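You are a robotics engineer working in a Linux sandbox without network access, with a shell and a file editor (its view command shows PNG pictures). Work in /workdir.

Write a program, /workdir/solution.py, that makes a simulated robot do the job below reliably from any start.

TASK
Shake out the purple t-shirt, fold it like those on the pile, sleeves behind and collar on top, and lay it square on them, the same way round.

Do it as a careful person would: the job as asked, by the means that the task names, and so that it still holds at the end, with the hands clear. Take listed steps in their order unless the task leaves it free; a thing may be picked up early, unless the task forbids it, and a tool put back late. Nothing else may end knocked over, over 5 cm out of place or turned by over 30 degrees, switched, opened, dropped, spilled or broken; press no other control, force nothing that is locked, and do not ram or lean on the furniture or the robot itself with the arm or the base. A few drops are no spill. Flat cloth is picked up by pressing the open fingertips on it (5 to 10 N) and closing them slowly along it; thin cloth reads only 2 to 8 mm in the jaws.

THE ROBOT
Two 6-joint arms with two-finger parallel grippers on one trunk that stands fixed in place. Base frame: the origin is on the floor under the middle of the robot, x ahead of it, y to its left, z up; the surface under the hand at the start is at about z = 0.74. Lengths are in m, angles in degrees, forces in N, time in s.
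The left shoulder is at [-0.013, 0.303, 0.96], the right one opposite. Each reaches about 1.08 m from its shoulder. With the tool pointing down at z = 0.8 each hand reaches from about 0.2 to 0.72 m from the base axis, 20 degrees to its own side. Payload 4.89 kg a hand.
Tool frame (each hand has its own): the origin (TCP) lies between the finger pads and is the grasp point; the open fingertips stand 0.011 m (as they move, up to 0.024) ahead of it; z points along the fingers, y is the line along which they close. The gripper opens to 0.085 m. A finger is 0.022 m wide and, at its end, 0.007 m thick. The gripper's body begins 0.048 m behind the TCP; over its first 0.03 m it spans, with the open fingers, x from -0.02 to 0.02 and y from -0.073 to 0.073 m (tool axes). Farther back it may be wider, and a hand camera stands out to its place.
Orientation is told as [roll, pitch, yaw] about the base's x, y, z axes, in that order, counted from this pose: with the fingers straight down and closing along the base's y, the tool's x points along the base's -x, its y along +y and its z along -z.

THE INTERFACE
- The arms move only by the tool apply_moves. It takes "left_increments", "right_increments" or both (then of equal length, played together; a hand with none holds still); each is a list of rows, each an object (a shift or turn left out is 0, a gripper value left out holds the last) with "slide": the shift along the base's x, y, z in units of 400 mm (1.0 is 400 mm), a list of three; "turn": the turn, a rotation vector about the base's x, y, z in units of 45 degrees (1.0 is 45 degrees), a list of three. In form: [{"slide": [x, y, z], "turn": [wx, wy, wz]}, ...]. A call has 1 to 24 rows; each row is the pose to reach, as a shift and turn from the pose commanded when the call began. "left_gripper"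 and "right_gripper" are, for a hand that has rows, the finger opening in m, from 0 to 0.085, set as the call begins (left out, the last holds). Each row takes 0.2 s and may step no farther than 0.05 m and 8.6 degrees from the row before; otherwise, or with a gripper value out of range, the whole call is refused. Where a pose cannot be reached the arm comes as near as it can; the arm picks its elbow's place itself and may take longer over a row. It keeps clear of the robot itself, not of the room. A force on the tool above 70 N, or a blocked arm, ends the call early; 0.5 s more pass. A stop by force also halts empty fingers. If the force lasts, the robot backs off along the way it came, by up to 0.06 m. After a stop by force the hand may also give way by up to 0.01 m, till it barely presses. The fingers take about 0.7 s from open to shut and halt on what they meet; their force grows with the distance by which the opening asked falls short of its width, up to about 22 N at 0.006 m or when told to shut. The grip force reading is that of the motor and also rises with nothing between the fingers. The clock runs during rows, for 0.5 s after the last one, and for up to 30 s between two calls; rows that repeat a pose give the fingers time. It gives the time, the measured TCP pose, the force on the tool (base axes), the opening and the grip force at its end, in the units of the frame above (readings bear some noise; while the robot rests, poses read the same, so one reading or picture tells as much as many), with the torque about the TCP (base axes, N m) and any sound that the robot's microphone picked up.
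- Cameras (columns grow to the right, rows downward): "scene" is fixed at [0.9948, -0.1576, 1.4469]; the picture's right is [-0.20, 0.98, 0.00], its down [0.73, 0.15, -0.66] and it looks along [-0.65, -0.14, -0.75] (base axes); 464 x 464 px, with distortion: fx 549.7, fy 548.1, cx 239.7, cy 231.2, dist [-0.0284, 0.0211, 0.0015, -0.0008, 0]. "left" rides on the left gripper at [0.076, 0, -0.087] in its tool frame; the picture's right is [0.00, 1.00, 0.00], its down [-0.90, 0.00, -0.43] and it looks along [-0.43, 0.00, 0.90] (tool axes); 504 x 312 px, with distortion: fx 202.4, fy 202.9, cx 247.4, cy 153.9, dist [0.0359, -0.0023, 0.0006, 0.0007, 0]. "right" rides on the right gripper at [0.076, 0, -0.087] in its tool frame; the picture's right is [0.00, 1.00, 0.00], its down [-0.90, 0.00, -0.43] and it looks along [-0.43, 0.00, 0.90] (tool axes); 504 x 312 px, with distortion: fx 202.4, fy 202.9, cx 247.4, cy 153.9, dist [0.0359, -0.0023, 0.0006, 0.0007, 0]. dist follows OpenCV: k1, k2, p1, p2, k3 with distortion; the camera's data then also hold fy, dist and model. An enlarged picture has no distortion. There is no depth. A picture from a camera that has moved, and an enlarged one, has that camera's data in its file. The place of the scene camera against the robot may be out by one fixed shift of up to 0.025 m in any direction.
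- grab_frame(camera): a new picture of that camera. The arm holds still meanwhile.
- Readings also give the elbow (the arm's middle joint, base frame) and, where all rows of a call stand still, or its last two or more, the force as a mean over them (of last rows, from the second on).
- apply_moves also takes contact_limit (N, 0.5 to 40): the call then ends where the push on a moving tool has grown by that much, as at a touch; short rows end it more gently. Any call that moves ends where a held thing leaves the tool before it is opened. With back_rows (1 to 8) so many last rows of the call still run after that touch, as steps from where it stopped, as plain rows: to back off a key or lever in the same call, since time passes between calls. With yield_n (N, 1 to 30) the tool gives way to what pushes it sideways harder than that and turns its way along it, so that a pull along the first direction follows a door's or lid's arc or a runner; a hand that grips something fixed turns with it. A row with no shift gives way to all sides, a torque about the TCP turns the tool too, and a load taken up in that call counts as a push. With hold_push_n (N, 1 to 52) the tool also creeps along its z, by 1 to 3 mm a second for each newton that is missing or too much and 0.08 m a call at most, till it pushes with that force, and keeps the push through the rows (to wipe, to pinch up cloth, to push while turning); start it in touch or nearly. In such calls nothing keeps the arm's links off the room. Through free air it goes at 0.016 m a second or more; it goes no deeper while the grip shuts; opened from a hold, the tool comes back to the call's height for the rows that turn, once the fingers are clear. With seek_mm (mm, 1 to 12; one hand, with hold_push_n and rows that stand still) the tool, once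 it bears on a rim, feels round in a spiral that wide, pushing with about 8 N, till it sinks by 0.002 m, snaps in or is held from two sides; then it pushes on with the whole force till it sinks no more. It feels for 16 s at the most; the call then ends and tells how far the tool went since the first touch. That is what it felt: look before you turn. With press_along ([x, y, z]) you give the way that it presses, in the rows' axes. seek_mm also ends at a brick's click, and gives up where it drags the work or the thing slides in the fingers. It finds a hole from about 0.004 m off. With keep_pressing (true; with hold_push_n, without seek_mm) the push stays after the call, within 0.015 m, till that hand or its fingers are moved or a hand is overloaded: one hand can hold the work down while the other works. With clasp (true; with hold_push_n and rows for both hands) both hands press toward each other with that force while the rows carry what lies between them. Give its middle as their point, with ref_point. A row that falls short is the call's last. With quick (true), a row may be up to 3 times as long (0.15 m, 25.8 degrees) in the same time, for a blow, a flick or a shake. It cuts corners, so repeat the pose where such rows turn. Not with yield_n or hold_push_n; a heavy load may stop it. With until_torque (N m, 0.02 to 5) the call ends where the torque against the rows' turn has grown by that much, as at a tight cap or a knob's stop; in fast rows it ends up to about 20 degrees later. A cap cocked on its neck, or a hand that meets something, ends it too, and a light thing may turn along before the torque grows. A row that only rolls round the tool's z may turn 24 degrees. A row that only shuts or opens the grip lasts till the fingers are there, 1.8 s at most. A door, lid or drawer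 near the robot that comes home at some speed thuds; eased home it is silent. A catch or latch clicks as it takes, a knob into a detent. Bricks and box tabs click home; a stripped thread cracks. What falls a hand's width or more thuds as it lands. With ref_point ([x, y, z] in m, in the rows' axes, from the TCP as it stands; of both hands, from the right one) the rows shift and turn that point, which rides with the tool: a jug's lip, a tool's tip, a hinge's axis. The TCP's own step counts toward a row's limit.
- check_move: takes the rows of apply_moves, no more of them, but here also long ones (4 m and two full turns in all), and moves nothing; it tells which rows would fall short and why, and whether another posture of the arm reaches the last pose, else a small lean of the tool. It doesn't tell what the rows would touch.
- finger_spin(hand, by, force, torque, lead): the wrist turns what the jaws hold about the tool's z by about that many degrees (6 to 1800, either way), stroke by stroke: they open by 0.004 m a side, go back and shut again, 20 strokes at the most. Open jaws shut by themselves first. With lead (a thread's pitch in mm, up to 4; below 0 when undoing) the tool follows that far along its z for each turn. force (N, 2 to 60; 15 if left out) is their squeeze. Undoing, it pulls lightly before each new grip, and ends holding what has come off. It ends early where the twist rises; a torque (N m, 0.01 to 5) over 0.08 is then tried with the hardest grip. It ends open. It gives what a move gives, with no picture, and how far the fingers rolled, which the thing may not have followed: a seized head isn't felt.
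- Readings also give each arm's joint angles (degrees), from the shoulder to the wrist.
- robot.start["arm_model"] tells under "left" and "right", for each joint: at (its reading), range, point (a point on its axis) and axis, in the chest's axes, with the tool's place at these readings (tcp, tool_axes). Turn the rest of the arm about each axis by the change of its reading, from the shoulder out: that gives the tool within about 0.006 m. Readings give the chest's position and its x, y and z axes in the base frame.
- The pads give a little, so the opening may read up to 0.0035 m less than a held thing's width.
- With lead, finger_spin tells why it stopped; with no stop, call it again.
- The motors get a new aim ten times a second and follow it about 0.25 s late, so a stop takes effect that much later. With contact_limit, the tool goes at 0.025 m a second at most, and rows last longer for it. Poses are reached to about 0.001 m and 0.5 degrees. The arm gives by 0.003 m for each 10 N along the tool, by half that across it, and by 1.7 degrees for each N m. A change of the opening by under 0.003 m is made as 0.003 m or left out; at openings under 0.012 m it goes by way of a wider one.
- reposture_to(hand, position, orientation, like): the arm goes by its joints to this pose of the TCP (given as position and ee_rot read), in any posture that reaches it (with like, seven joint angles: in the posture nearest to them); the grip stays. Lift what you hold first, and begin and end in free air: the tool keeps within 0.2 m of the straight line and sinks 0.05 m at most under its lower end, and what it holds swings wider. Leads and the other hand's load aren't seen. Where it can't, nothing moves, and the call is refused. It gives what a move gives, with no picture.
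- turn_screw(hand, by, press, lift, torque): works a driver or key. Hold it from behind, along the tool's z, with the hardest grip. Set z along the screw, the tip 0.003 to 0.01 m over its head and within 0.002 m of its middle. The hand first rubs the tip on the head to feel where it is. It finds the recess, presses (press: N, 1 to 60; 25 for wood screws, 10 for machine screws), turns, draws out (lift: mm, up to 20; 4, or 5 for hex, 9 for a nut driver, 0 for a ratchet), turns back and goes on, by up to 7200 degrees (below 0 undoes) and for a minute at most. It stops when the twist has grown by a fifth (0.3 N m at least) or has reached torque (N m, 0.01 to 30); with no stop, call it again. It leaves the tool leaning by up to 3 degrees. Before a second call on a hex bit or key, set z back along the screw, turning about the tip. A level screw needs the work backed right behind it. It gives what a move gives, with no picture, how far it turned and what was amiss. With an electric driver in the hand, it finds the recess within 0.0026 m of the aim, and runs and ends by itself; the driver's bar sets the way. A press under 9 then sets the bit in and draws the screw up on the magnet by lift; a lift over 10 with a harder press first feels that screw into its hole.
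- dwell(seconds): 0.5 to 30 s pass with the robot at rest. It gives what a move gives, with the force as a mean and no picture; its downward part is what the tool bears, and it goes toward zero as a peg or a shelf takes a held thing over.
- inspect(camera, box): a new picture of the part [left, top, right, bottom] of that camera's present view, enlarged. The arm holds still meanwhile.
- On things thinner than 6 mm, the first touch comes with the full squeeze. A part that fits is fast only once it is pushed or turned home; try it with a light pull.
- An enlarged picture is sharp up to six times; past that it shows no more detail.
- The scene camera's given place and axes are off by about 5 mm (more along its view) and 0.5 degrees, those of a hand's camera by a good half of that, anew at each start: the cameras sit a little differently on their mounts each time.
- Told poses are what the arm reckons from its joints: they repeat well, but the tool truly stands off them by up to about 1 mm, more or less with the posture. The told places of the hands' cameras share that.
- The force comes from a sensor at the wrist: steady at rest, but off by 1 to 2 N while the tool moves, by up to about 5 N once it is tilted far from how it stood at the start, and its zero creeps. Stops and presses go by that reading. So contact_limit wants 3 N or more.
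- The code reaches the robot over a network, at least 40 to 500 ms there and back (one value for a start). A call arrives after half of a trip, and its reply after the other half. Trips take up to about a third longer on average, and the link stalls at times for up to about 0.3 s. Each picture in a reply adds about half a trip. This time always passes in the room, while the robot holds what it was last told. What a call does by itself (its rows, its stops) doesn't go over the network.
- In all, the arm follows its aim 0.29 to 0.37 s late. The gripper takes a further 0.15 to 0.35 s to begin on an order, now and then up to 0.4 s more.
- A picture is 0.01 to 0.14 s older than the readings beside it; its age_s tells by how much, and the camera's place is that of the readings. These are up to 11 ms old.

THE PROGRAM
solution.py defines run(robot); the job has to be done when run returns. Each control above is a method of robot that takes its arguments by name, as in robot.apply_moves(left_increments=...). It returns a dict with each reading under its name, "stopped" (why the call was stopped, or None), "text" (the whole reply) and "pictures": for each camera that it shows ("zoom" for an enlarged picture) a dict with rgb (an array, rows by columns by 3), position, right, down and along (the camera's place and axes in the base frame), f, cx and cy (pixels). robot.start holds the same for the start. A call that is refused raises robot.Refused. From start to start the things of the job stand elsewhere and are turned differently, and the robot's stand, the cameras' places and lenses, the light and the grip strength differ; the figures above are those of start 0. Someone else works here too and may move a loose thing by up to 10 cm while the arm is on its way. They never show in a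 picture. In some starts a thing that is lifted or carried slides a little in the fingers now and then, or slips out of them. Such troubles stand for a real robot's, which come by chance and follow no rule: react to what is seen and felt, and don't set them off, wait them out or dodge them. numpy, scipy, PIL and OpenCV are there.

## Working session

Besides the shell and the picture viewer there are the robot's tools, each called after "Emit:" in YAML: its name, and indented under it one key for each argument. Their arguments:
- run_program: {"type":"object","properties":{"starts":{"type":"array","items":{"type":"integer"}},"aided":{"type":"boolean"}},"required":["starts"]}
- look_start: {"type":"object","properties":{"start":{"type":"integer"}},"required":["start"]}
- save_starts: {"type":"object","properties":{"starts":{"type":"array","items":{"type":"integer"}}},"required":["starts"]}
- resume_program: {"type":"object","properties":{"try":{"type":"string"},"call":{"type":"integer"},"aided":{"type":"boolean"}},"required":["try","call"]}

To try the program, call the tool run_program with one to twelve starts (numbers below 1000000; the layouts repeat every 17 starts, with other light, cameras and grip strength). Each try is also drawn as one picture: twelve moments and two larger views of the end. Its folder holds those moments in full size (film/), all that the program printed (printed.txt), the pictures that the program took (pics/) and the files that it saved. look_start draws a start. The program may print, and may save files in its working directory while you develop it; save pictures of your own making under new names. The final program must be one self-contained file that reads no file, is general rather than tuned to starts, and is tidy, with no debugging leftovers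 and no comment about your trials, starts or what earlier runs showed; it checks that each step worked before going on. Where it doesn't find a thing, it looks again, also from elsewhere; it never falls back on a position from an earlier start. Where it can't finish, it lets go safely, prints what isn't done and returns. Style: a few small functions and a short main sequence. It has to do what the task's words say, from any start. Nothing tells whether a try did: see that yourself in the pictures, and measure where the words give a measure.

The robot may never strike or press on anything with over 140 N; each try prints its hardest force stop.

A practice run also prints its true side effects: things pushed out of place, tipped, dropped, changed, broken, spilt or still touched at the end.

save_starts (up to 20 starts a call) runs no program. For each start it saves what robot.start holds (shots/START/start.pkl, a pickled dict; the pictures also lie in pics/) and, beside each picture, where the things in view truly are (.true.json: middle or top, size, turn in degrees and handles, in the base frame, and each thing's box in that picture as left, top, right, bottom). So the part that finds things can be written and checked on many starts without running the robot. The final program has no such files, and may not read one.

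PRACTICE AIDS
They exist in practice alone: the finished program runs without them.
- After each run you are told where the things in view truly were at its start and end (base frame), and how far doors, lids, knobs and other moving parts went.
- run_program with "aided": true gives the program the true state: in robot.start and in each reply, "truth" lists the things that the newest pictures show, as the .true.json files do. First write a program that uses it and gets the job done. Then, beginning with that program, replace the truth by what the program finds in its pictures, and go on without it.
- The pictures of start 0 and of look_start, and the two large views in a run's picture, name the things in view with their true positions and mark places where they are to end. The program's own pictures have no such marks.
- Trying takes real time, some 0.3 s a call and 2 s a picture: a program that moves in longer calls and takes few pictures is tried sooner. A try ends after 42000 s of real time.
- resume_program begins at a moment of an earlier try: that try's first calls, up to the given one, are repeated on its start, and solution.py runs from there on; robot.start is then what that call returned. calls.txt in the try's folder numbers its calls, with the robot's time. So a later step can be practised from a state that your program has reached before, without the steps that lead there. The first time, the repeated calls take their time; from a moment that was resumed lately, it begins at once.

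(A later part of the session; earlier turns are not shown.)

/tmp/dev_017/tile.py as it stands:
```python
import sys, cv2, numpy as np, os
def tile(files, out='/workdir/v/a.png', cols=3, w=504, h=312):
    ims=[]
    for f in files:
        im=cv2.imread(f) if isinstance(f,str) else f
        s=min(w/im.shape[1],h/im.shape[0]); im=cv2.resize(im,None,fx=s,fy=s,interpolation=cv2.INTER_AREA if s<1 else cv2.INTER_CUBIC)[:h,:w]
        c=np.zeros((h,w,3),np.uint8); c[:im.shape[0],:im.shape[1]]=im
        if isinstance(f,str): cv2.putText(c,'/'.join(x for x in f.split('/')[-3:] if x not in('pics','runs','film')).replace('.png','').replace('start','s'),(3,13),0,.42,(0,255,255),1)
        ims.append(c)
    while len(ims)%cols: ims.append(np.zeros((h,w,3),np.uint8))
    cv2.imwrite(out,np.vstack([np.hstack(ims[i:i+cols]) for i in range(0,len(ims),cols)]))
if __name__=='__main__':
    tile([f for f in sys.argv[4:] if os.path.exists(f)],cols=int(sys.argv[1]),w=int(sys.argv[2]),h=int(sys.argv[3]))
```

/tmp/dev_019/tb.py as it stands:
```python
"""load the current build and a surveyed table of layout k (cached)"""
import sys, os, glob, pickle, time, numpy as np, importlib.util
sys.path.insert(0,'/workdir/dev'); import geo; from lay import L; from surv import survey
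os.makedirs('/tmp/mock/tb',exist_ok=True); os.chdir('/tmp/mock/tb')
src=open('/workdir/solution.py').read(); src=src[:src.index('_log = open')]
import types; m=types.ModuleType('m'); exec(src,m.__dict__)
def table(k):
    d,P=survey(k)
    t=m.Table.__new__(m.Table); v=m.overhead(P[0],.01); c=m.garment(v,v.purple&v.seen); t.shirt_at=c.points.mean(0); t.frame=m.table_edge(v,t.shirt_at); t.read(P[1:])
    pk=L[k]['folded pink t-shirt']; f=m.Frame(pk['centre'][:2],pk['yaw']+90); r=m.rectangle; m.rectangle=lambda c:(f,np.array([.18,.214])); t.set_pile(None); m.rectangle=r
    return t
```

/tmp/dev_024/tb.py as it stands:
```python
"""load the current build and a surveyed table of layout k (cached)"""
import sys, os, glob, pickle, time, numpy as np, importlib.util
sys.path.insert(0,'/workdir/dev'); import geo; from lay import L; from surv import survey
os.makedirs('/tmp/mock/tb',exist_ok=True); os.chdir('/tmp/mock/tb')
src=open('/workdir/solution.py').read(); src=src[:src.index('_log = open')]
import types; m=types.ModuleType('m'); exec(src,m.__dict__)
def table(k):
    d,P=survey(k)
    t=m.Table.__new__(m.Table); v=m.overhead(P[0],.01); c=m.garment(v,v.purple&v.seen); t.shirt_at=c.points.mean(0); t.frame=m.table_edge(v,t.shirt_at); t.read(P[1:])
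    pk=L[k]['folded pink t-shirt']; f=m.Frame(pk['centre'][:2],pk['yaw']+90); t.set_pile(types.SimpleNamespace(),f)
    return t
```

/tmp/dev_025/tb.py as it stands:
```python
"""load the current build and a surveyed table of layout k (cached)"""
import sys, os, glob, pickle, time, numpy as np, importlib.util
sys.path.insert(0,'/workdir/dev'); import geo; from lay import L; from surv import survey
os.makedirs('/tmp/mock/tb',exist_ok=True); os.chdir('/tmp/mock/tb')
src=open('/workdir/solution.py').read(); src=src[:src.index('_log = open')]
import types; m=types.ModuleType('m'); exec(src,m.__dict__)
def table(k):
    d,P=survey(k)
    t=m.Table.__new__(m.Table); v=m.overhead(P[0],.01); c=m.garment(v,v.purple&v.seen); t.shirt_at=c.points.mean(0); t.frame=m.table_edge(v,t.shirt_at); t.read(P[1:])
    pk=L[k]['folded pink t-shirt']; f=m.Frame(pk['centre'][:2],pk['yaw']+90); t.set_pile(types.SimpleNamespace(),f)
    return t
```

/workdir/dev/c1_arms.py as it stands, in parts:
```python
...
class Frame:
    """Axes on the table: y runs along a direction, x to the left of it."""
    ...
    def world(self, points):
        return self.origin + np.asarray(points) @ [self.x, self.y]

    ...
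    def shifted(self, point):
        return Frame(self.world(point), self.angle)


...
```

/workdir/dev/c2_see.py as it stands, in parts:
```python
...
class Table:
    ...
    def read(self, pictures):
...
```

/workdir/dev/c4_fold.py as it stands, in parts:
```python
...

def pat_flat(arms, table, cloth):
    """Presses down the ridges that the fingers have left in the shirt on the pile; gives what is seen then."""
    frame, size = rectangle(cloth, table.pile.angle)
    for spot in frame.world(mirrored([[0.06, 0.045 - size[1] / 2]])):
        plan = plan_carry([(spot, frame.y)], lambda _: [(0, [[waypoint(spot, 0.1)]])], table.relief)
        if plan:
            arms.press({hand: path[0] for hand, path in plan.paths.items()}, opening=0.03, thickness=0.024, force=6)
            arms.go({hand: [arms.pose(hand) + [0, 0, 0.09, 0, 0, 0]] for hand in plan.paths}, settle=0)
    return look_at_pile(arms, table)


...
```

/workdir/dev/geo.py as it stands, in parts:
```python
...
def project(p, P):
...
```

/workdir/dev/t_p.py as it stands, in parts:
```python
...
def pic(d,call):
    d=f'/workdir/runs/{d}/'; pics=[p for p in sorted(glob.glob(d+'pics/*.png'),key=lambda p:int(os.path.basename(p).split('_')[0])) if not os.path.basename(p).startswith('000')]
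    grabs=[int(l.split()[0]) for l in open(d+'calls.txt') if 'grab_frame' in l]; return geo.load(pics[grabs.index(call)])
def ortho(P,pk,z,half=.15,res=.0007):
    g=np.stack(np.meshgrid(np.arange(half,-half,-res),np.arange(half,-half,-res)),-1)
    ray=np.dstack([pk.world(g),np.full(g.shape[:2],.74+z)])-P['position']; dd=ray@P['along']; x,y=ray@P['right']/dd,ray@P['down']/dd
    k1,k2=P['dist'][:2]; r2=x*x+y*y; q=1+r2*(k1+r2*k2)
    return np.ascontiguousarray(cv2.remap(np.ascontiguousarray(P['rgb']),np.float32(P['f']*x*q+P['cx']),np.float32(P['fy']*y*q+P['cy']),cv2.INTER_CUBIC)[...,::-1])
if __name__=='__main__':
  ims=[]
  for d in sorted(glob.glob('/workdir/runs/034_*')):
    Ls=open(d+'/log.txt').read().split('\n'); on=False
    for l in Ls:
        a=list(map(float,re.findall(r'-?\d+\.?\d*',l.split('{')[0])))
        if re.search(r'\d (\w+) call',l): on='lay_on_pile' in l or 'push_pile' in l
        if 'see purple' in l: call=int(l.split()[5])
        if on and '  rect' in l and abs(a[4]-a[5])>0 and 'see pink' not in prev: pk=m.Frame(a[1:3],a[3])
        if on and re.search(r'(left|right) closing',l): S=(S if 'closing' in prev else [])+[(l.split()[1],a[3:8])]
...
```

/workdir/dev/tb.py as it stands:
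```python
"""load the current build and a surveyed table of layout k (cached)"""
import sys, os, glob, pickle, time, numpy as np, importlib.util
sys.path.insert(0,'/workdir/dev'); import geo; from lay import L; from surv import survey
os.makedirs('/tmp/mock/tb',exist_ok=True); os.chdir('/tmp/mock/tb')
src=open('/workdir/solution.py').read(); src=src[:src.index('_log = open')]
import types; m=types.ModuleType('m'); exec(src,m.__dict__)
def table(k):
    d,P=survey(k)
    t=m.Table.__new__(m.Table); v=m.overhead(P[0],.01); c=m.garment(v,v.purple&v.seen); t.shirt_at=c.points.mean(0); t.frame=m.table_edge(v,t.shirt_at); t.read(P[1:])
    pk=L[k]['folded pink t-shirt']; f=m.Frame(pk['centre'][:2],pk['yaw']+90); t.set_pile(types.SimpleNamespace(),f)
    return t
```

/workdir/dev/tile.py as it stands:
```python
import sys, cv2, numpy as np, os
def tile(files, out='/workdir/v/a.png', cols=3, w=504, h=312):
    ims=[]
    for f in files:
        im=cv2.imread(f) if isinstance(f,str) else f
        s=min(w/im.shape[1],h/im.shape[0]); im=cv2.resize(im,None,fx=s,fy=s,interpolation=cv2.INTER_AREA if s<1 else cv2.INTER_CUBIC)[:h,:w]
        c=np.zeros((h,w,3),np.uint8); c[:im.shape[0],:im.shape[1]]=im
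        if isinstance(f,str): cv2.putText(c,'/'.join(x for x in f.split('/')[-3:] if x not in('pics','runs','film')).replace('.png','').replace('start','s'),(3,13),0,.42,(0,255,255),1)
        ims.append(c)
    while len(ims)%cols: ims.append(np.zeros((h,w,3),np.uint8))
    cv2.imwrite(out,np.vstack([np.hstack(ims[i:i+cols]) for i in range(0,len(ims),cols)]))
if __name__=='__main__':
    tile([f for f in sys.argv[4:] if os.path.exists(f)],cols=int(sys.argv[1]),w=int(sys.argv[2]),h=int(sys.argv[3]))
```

```bash
cd /workdir; cat dev/c1_arms.py dev/c2_see.py dev/c3_spread.py dev/c4_fold.py > keep/final_035.py; python3 -m py_compile keep/final_035.py && wc -l keep/final_035.py; printf 'def run(robot):\n    robot.dwell(seconds=0.5)\n' > solution.py
```

```text
1226 keep/final_035.py
```

Emit:
resume_program:
  try: "035_start305"
  call: 1

```text
start 305: the program ran to its end; ended at 4 s after 1 calls; force stops 0; side effects: none; picture: runs/036_start305/film.png
truly, at the start (base frame, m): purple t-shirt middle [0.713, -0.229, 0.775], its own corners (two of the hem, then the upper outer ends) [[0.677, -0.255, 0.741], [0.698, -0.206, 0.742], [0.788, -0.141, 0.741], [0.726, -0.298, 0.741]], the middle of its top edge [0.734, -0.208, 0.796], 19% lying open; folded pink t-shirt middle [0.463, -0.52, 0.771], turned -105.0 degrees; folded yellow t-shirt middle [0.461, -0.527, 0.75], turned -107.0 degrees
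truly, at the end (base frame, m): purple t-shirt middle [0.713, -0.229, 0.775], its own corners (two of the hem, then the upper outer ends) [[0.677, -0.255, 0.741], [0.698, -0.206, 0.742], [0.788, -0.141, 0.741], [0.726, -0.298, 0.741]], the middle of its top edge [0.734, -0.208, 0.796], 19% lying open
```

```bash
cd /workdir; cp keep/final_035.py solution.py; wc -l solution.py
```

```text
1226 solution.py
```

```bash
cd /workdir; cat dev/wx.py; ls runs/035_start300/film | tail -4; python3 - <<'EOF'
import cv2,glob,numpy as np
ims=[]
for d in sorted(glob.glob('runs/035_*')):
    w=sorted(p for p in glob.glob(d+'/w*_placed.png'))[-1]
    im=cv2.resize(cv2.imread(w),(380,380)); cv2.putText(im,d[-3:]+' '+w[-14:-11],(4,20),0,.7,(0,0,255),2); ims.append(im)
cv2.imwrite('v/a.png',np.vstack([np.hstack(ims[i:i+4]) for i in range(0,12,4)]))
EOF
```

```text
"""close-ups of some tries: wx.py COLS W folders..."""
import sys,glob; sys.path.insert(0,'/workdir/dev')
from tile import *
cols=int(sys.argv[1]); w=int(sys.argv[2]); rows=[]
for d in sys.argv[3:]:
    fs=sorted(glob.glob(f'/workdir/runs/{d}*/w[0-9]*.png'))[-cols:]
    for f in fs:
        im=cv2.imread(f); im=np.clip(im*(215/max(60,np.percentile(im,90))),0,255).astype(np.uint8); cv2.putText(im,d.replace('start','')+' '+os.path.basename(f)[1:-4],(3,24),0,.8,(0,0,255),2)
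        if 'placed' in f:
            for x in range(-118,119,12):
                for y in (-153,133): cv2.circle(im,(225+x,225+y),1,(0,255,0),-1)
            for y in range(-153,134,12):
                for x in (-118,118): cv2.circle(im,(225+x,225+y),1,(0,255,0),-1)
        rows.append(im)
    rows+=[np.zeros((w,w,3),np.uint8)]*(-len(fs)%cols)
tile(rows,cols=cols*max(1,2000//(w*cols)),w=w,h=w)
08_1216s.png
09_1508s.png
10_1765s.png
11_2170s.png
```

View /workdir/v/a.png

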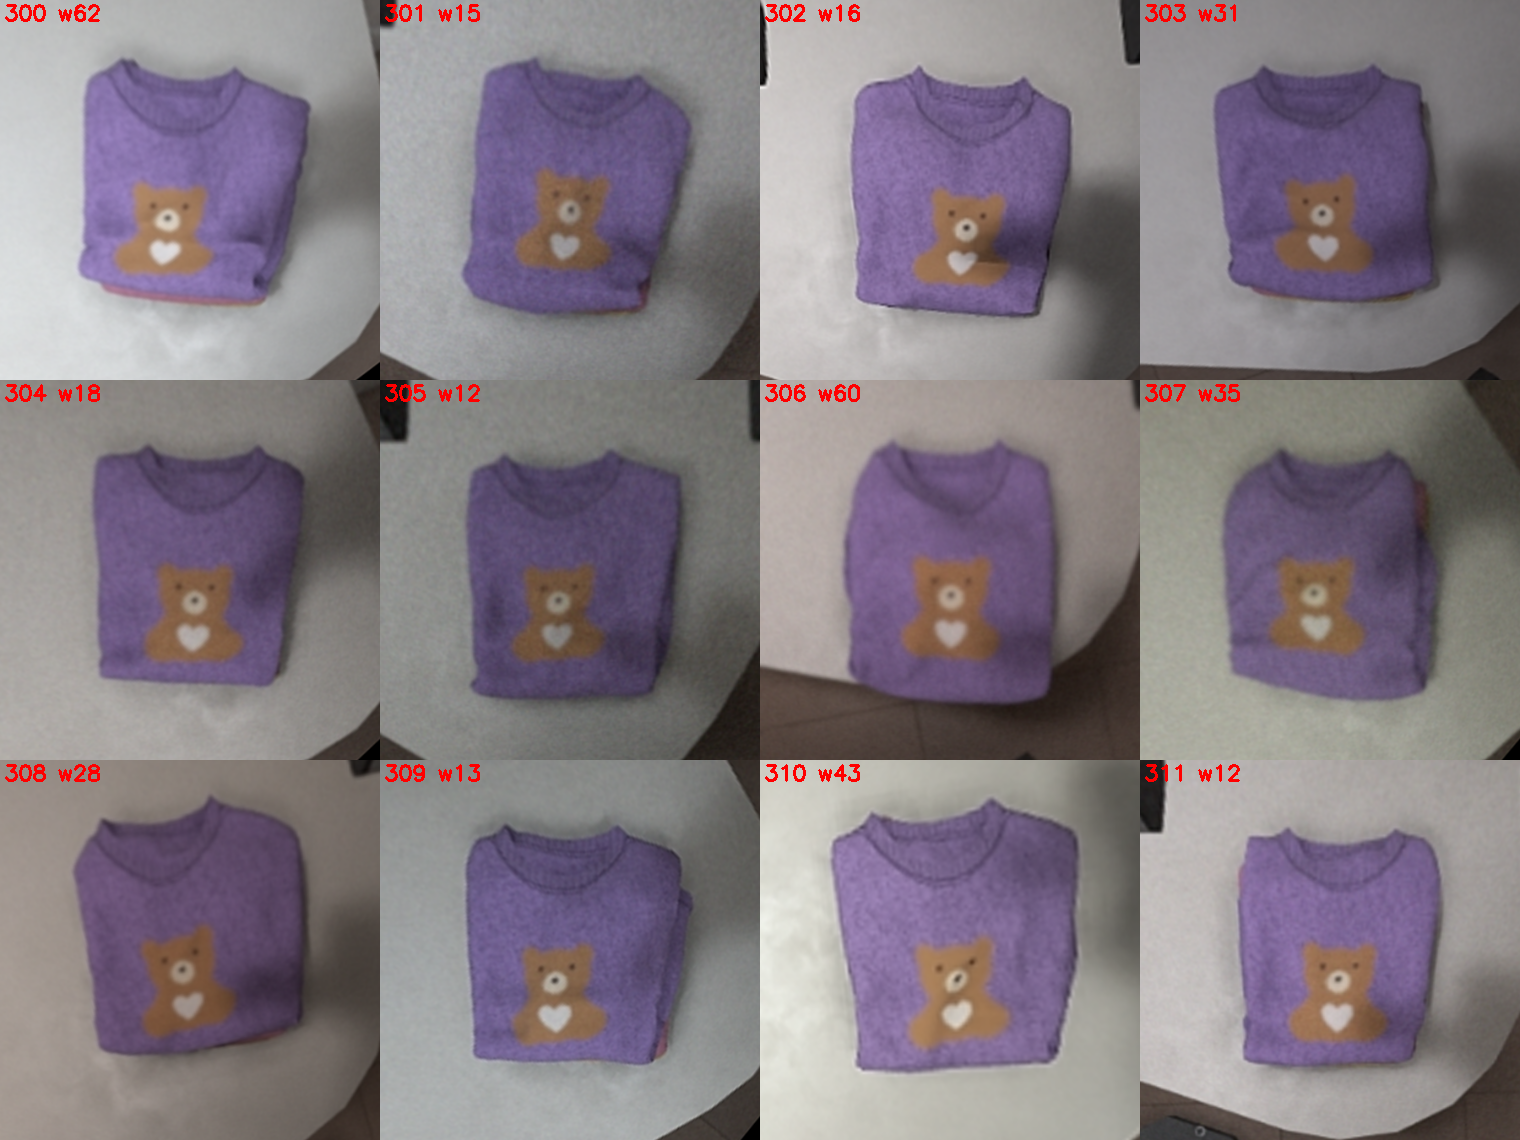

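```bash
cd /workdir/dev; cat > t_side.py <<'EOF'
from t_p import *
ims=[]
for d in sorted(glob.glob('/workdir/runs/%s_*'%sys.argv[1])):
    Ls=open(d+'/log.txt').read().split('\n')
    for l in Ls:
        a=l.split()
        if len(a)>3 and a[1]=='pile': pk=m.Frame(list(map(float,re.findall(r'-?\d+\.?\d*',l)))[1:3],float(a[-1]))
        if 'lowest' in l and float(a[3])<float(sys.argv[2]):
            P=pic(os.path.basename(d),int(a[5])); c=geo.project(P,np.array([[*pk.world([.06*int(a[2]),0]),.77]]))[0]
            im=cv2.getRectSubPix(np.ascontiguousarray(P['rgb'][...,::-1]),(190,190),tuple(map(float,c))); im=cv2.resize(im,(480,480),interpolation=cv2.INTER_CUBIC)
            im=np.clip(im*(215/max(60,np.percentile(im,90))),0,255).astype(np.uint8)
            cv2.putText(im,f'{d[-3:]} t{a[0]} side {a[2]} low {a[3]}',(3,20),0,.7,(0,0,255),2); ims.append(im)
cv2.imwrite('/workdir/v/a.png',np.vstack([np.hstack((ims+[0*ims[0]]*4)[i:i+4]) for i in range(0,len(ims),4)]))
EOF
python3 t_side.py 035 0.028
```

```text
Traceback (most recent call last):
  File "/workdir/dev/t_side.py", line 1, in <module>
    from t_p import *
  File "/workdir/dev/t_p.py", line 2, in <module>
    from tb import *
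  File "/workdir/dev/tb.py", line 5, in <module>
    src=open('/workdir/solution.py').read(); src=src[:src.index('_log = open')]
                                                      ~~~~~~~~~^^^^^^^^^^^^^^^
ValueError: substring not found
```

View /workdir/v/a.png

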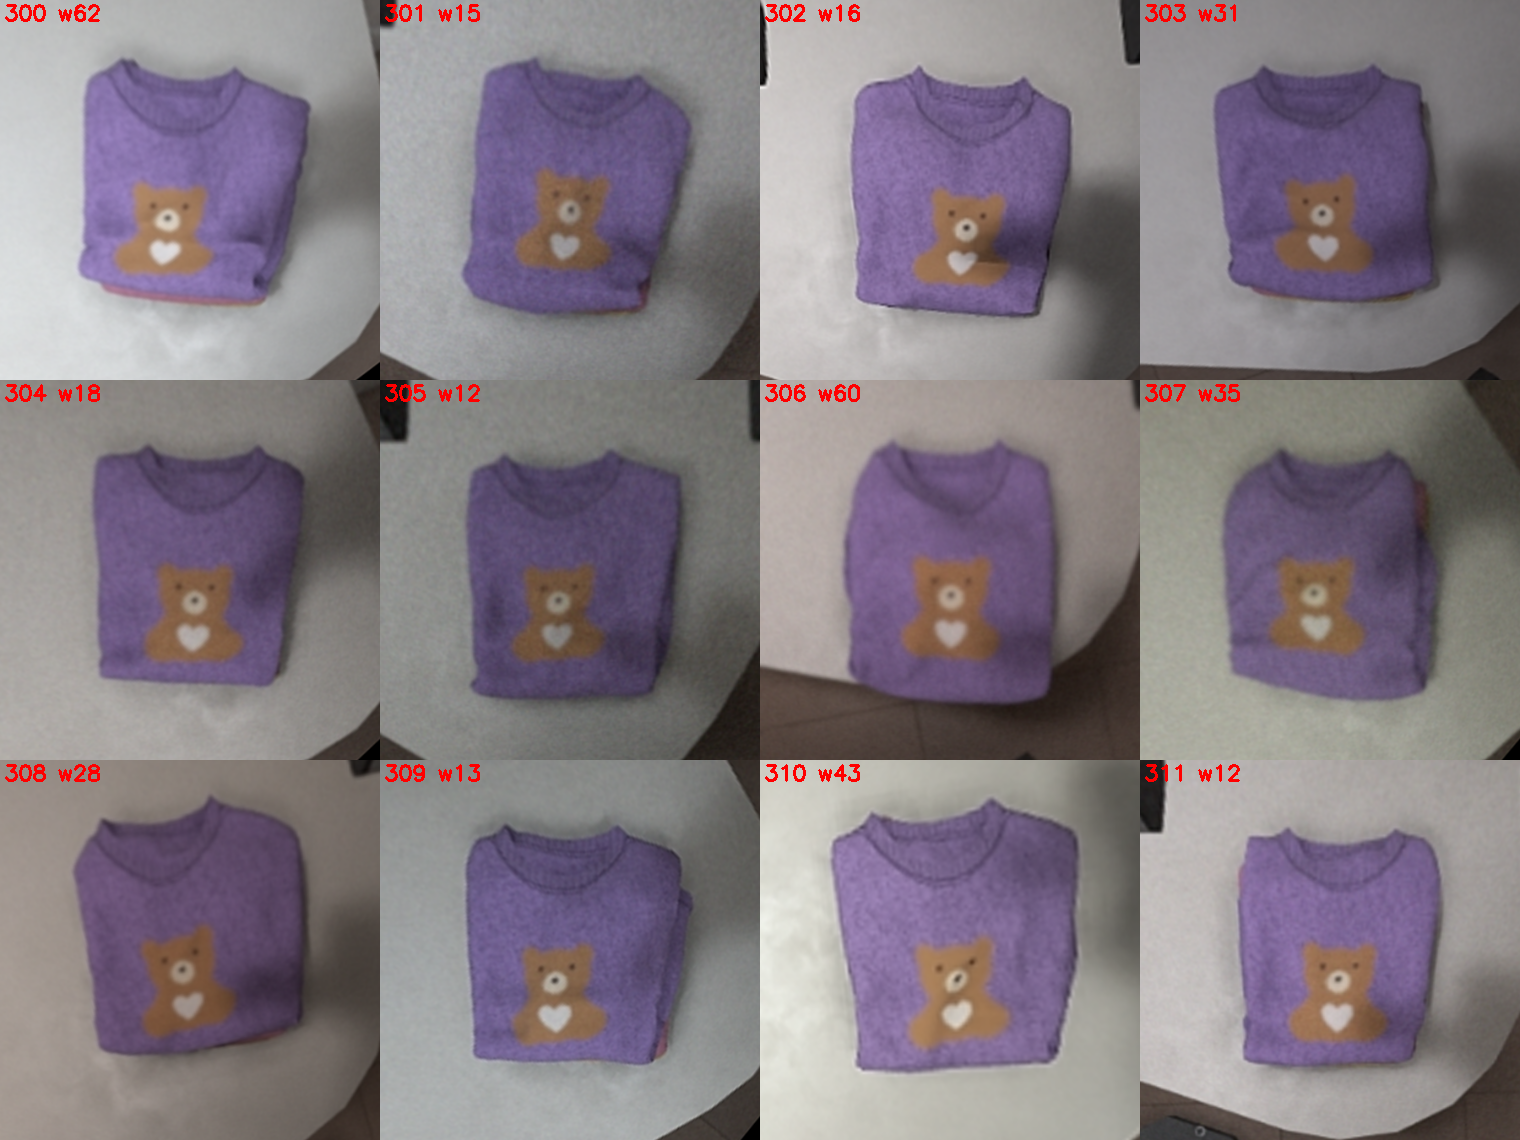

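```bash
cd /workdir/dev; python3 - <<'EOF'
s=open('tb.py').read()
s=s.replace("src=open('/workdir/solution.py').read(); src=src[:src.index('_log = open')]","src=''.join(open('/workdir/dev/'+f).read() for f in ('c1_arms.py','c2_see.py','c3_spread.py','c4_fold.py'))")
open('tb.py','w').write(s)
EOF
python3 t_side.py 035 0.028
```

```text
(no output)
```

View /workdir/v/a.png

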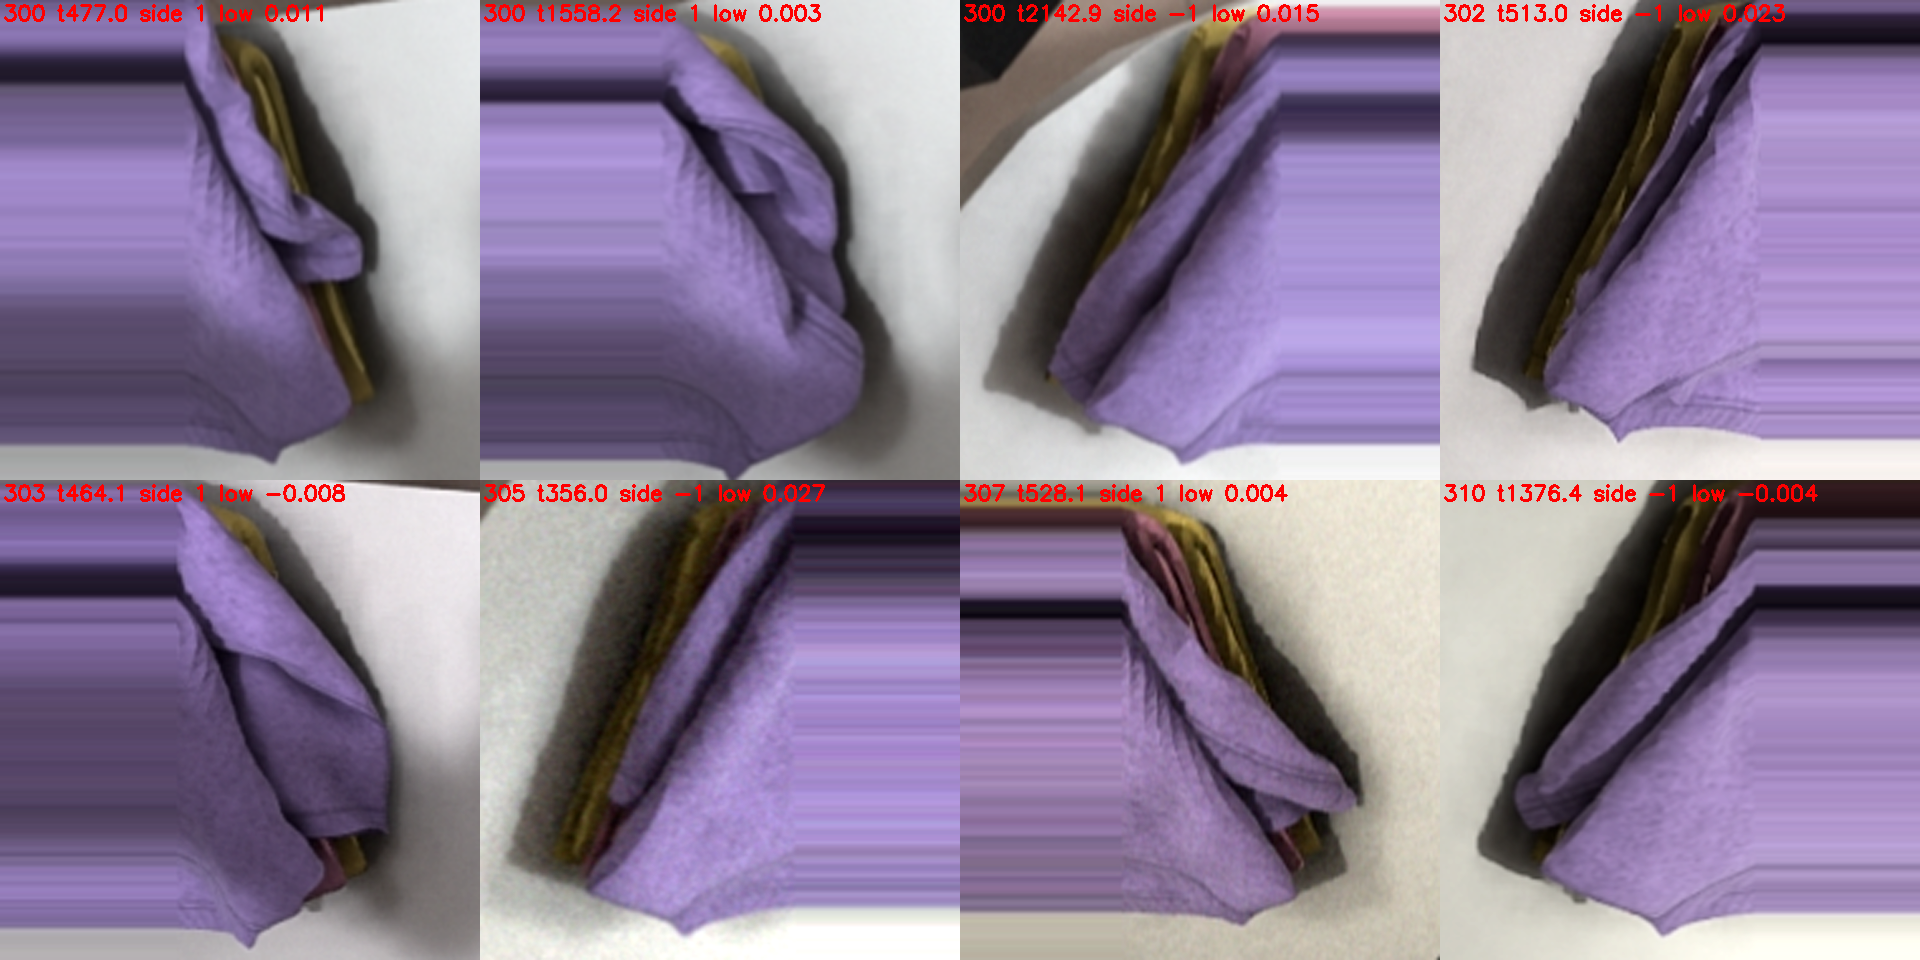

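```bash
cd /workdir/dev; cat > t_seq.py <<'EOF'
"""for each folding attempt: flat, strip, half, stopover, placed (collar up)"""
from t_p import *
def attempts(run):
  for d in sorted(glob.glob('/workdir/runs/%s_*'%run)):
    name=os.path.basename(d); A=None; last=None; n=0
    for l in open(d+'/log.txt'):
        l=l.split('{')[0]; a=list(map(float,re.findall(r'-?\d+\.?\d*',l)))
        if 'see purple' in l: last=(int(l.split()[5]),a[3:5])
        if '  flat (' in l: flat=(last[0],m.Frame(a[1:3],a[3]).shifted([0,.22]))
        if 'fold_sides call' in l: n+=1; A=dict(name=name,n=n,flat=flat,rest=[],res='')
        if A is None: continue
        if '  strip' in l: A['strip']=(last[0],m.Frame(a[1:3],a[3]).shifted([0,.22]))
        if '  rect' in l and 'see pink' not in prev and all(c!=last[0] for c,_ in A['rest']) and 'pat' not in A: A['rest'].append((last[0],m.Frame(a[1:3],a[3])))
        if 'pat_flat' in l: A['pat']=1
        if 'PRINT' in l or 'SUCCESS' in l: A['res']=l.split(': ')[-1].strip()[-22:]; yield A; A=None
        prev=l
if __name__=='__main__':
  rows=[]
  for A in attempts(sys.argv[1]):
    if f"{A['name'][-3:]}.{A['n']}" not in sys.argv[2:]: continue
    ims=[cv2.resize(ortho(pic(A['name'],c),f,z,h),(330,330),interpolation=cv2.INTER_AREA) for (c,f),z,h in [(A['flat'],.005,.27),(A['strip'],.008,.25)]+[(r,.014 if r is not A['rest'][-1] else .055,.16) for r in A['rest'][:3]]]
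    ims=[np.clip(im*(215/max(60,np.percentile(im,90))),0,255).astype(np.uint8) for im in ims]
    row=np.hstack((ims+[0*ims[0]]*3)[:5]); cv2.putText(row,f"{A['name'][-3:]}.{A['n']} {A['res']}",(3,18),0,.6,(0,0,255),2); rows.append(row)
  cv2.imwrite('/workdir/v/a.png',np.vstack(rows))
EOF
python3 t_seq.py 035 300.1 300.2 303.1 307.1 310.3
```

```text
(no output)
```

View /workdir/v/a.png

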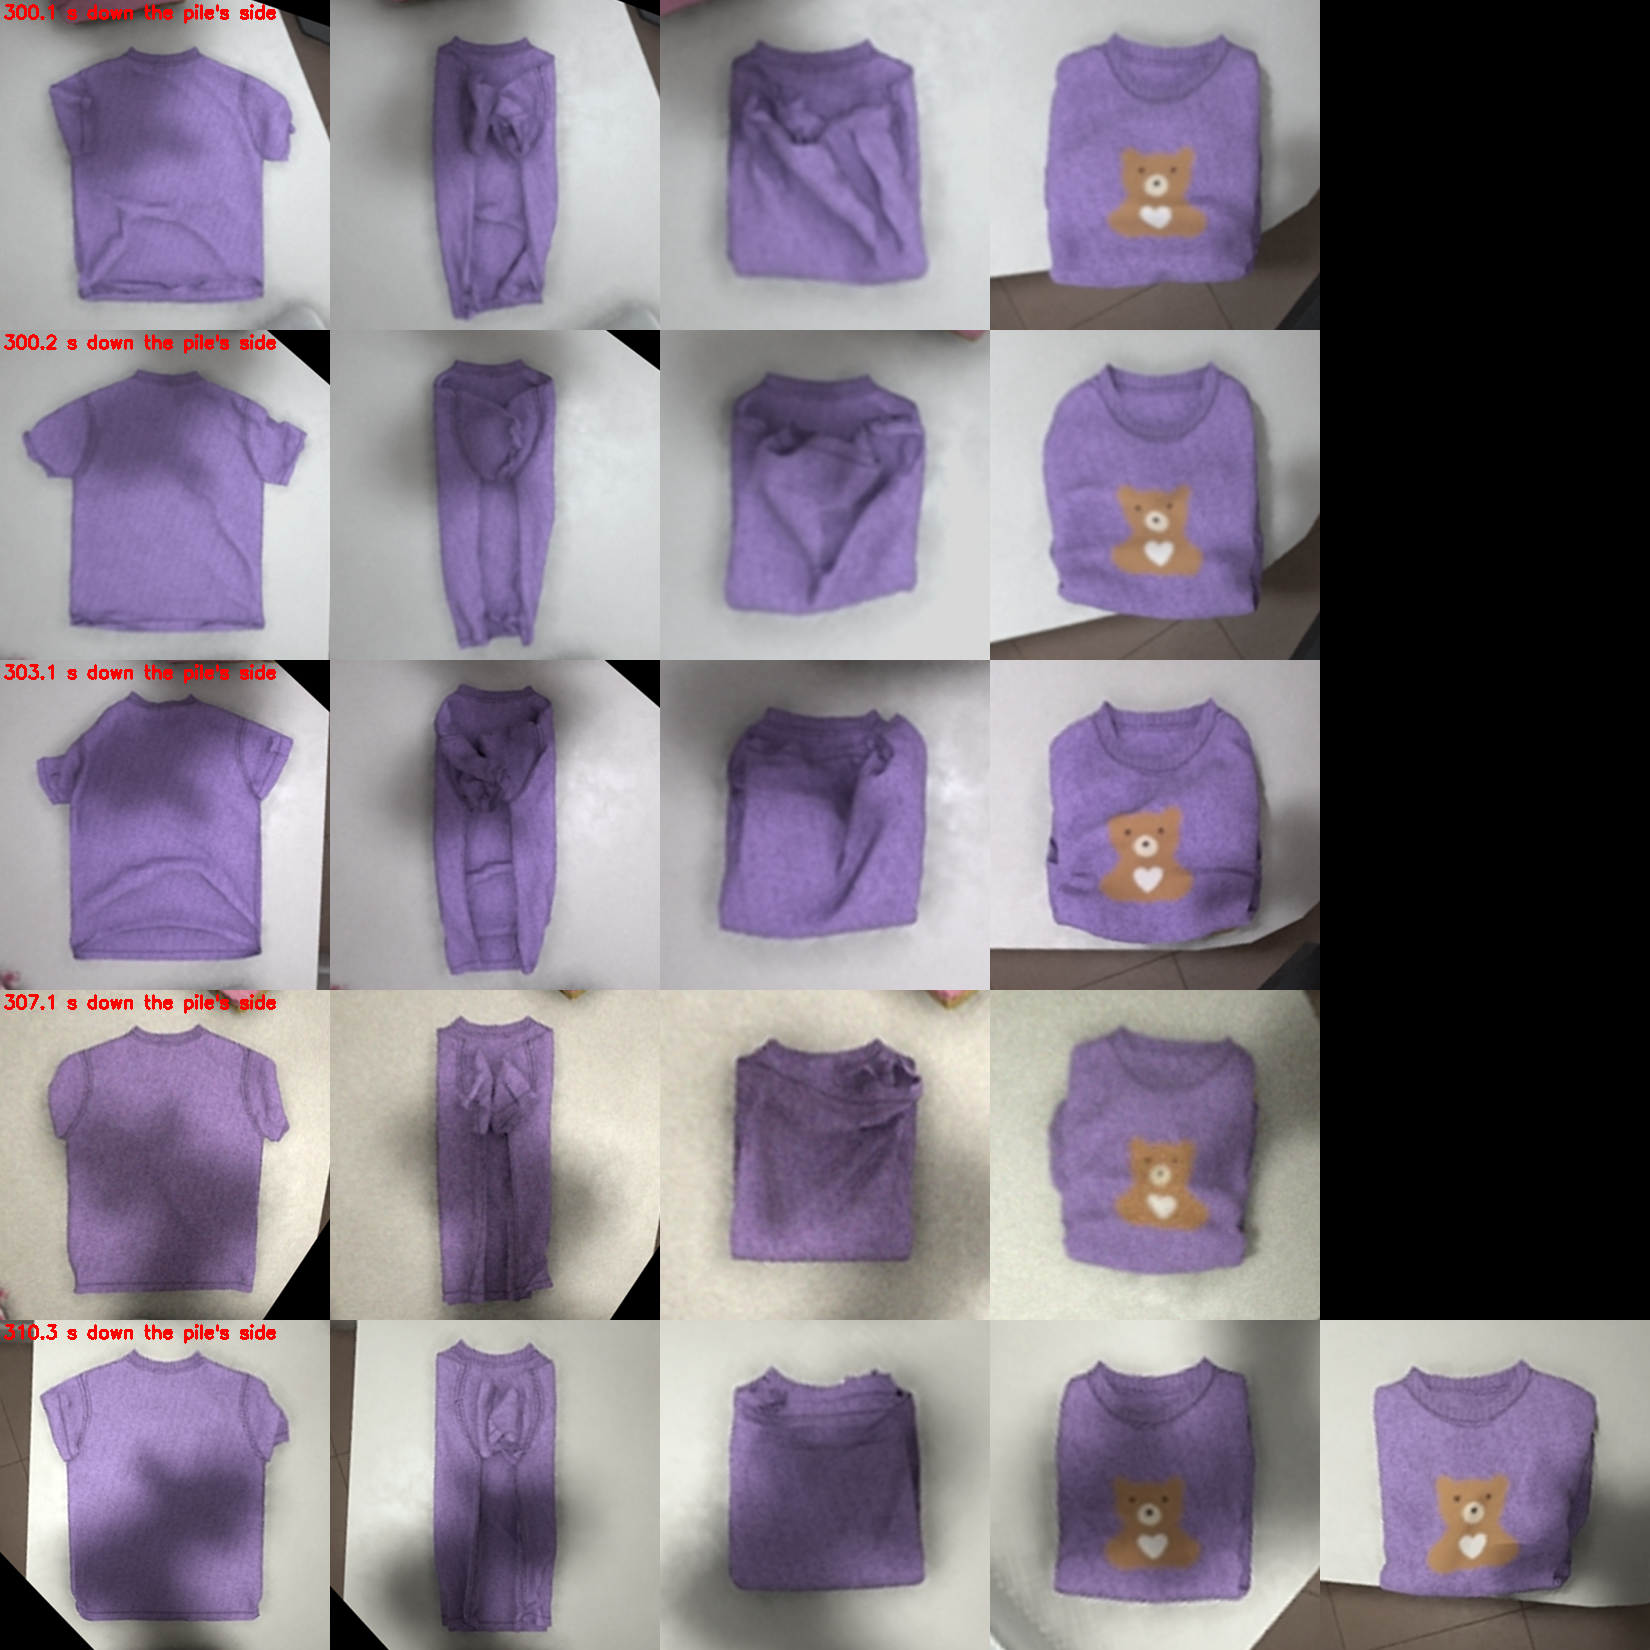

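```bash
cd /workdir/dev; python3 t_seq.py 035 306.1 306.2 310.1 310.2 300.3; cp ../v/a.png ../v/b.png; python3 t_seq.py 035 301.1 302.1 303.2 304.1 305.1; cp ../v/a.png ../v/c.png;  python3 t_seq.py 035 306.4 307.2 308.1 309.1 311.1
```

```text
(no output)
```

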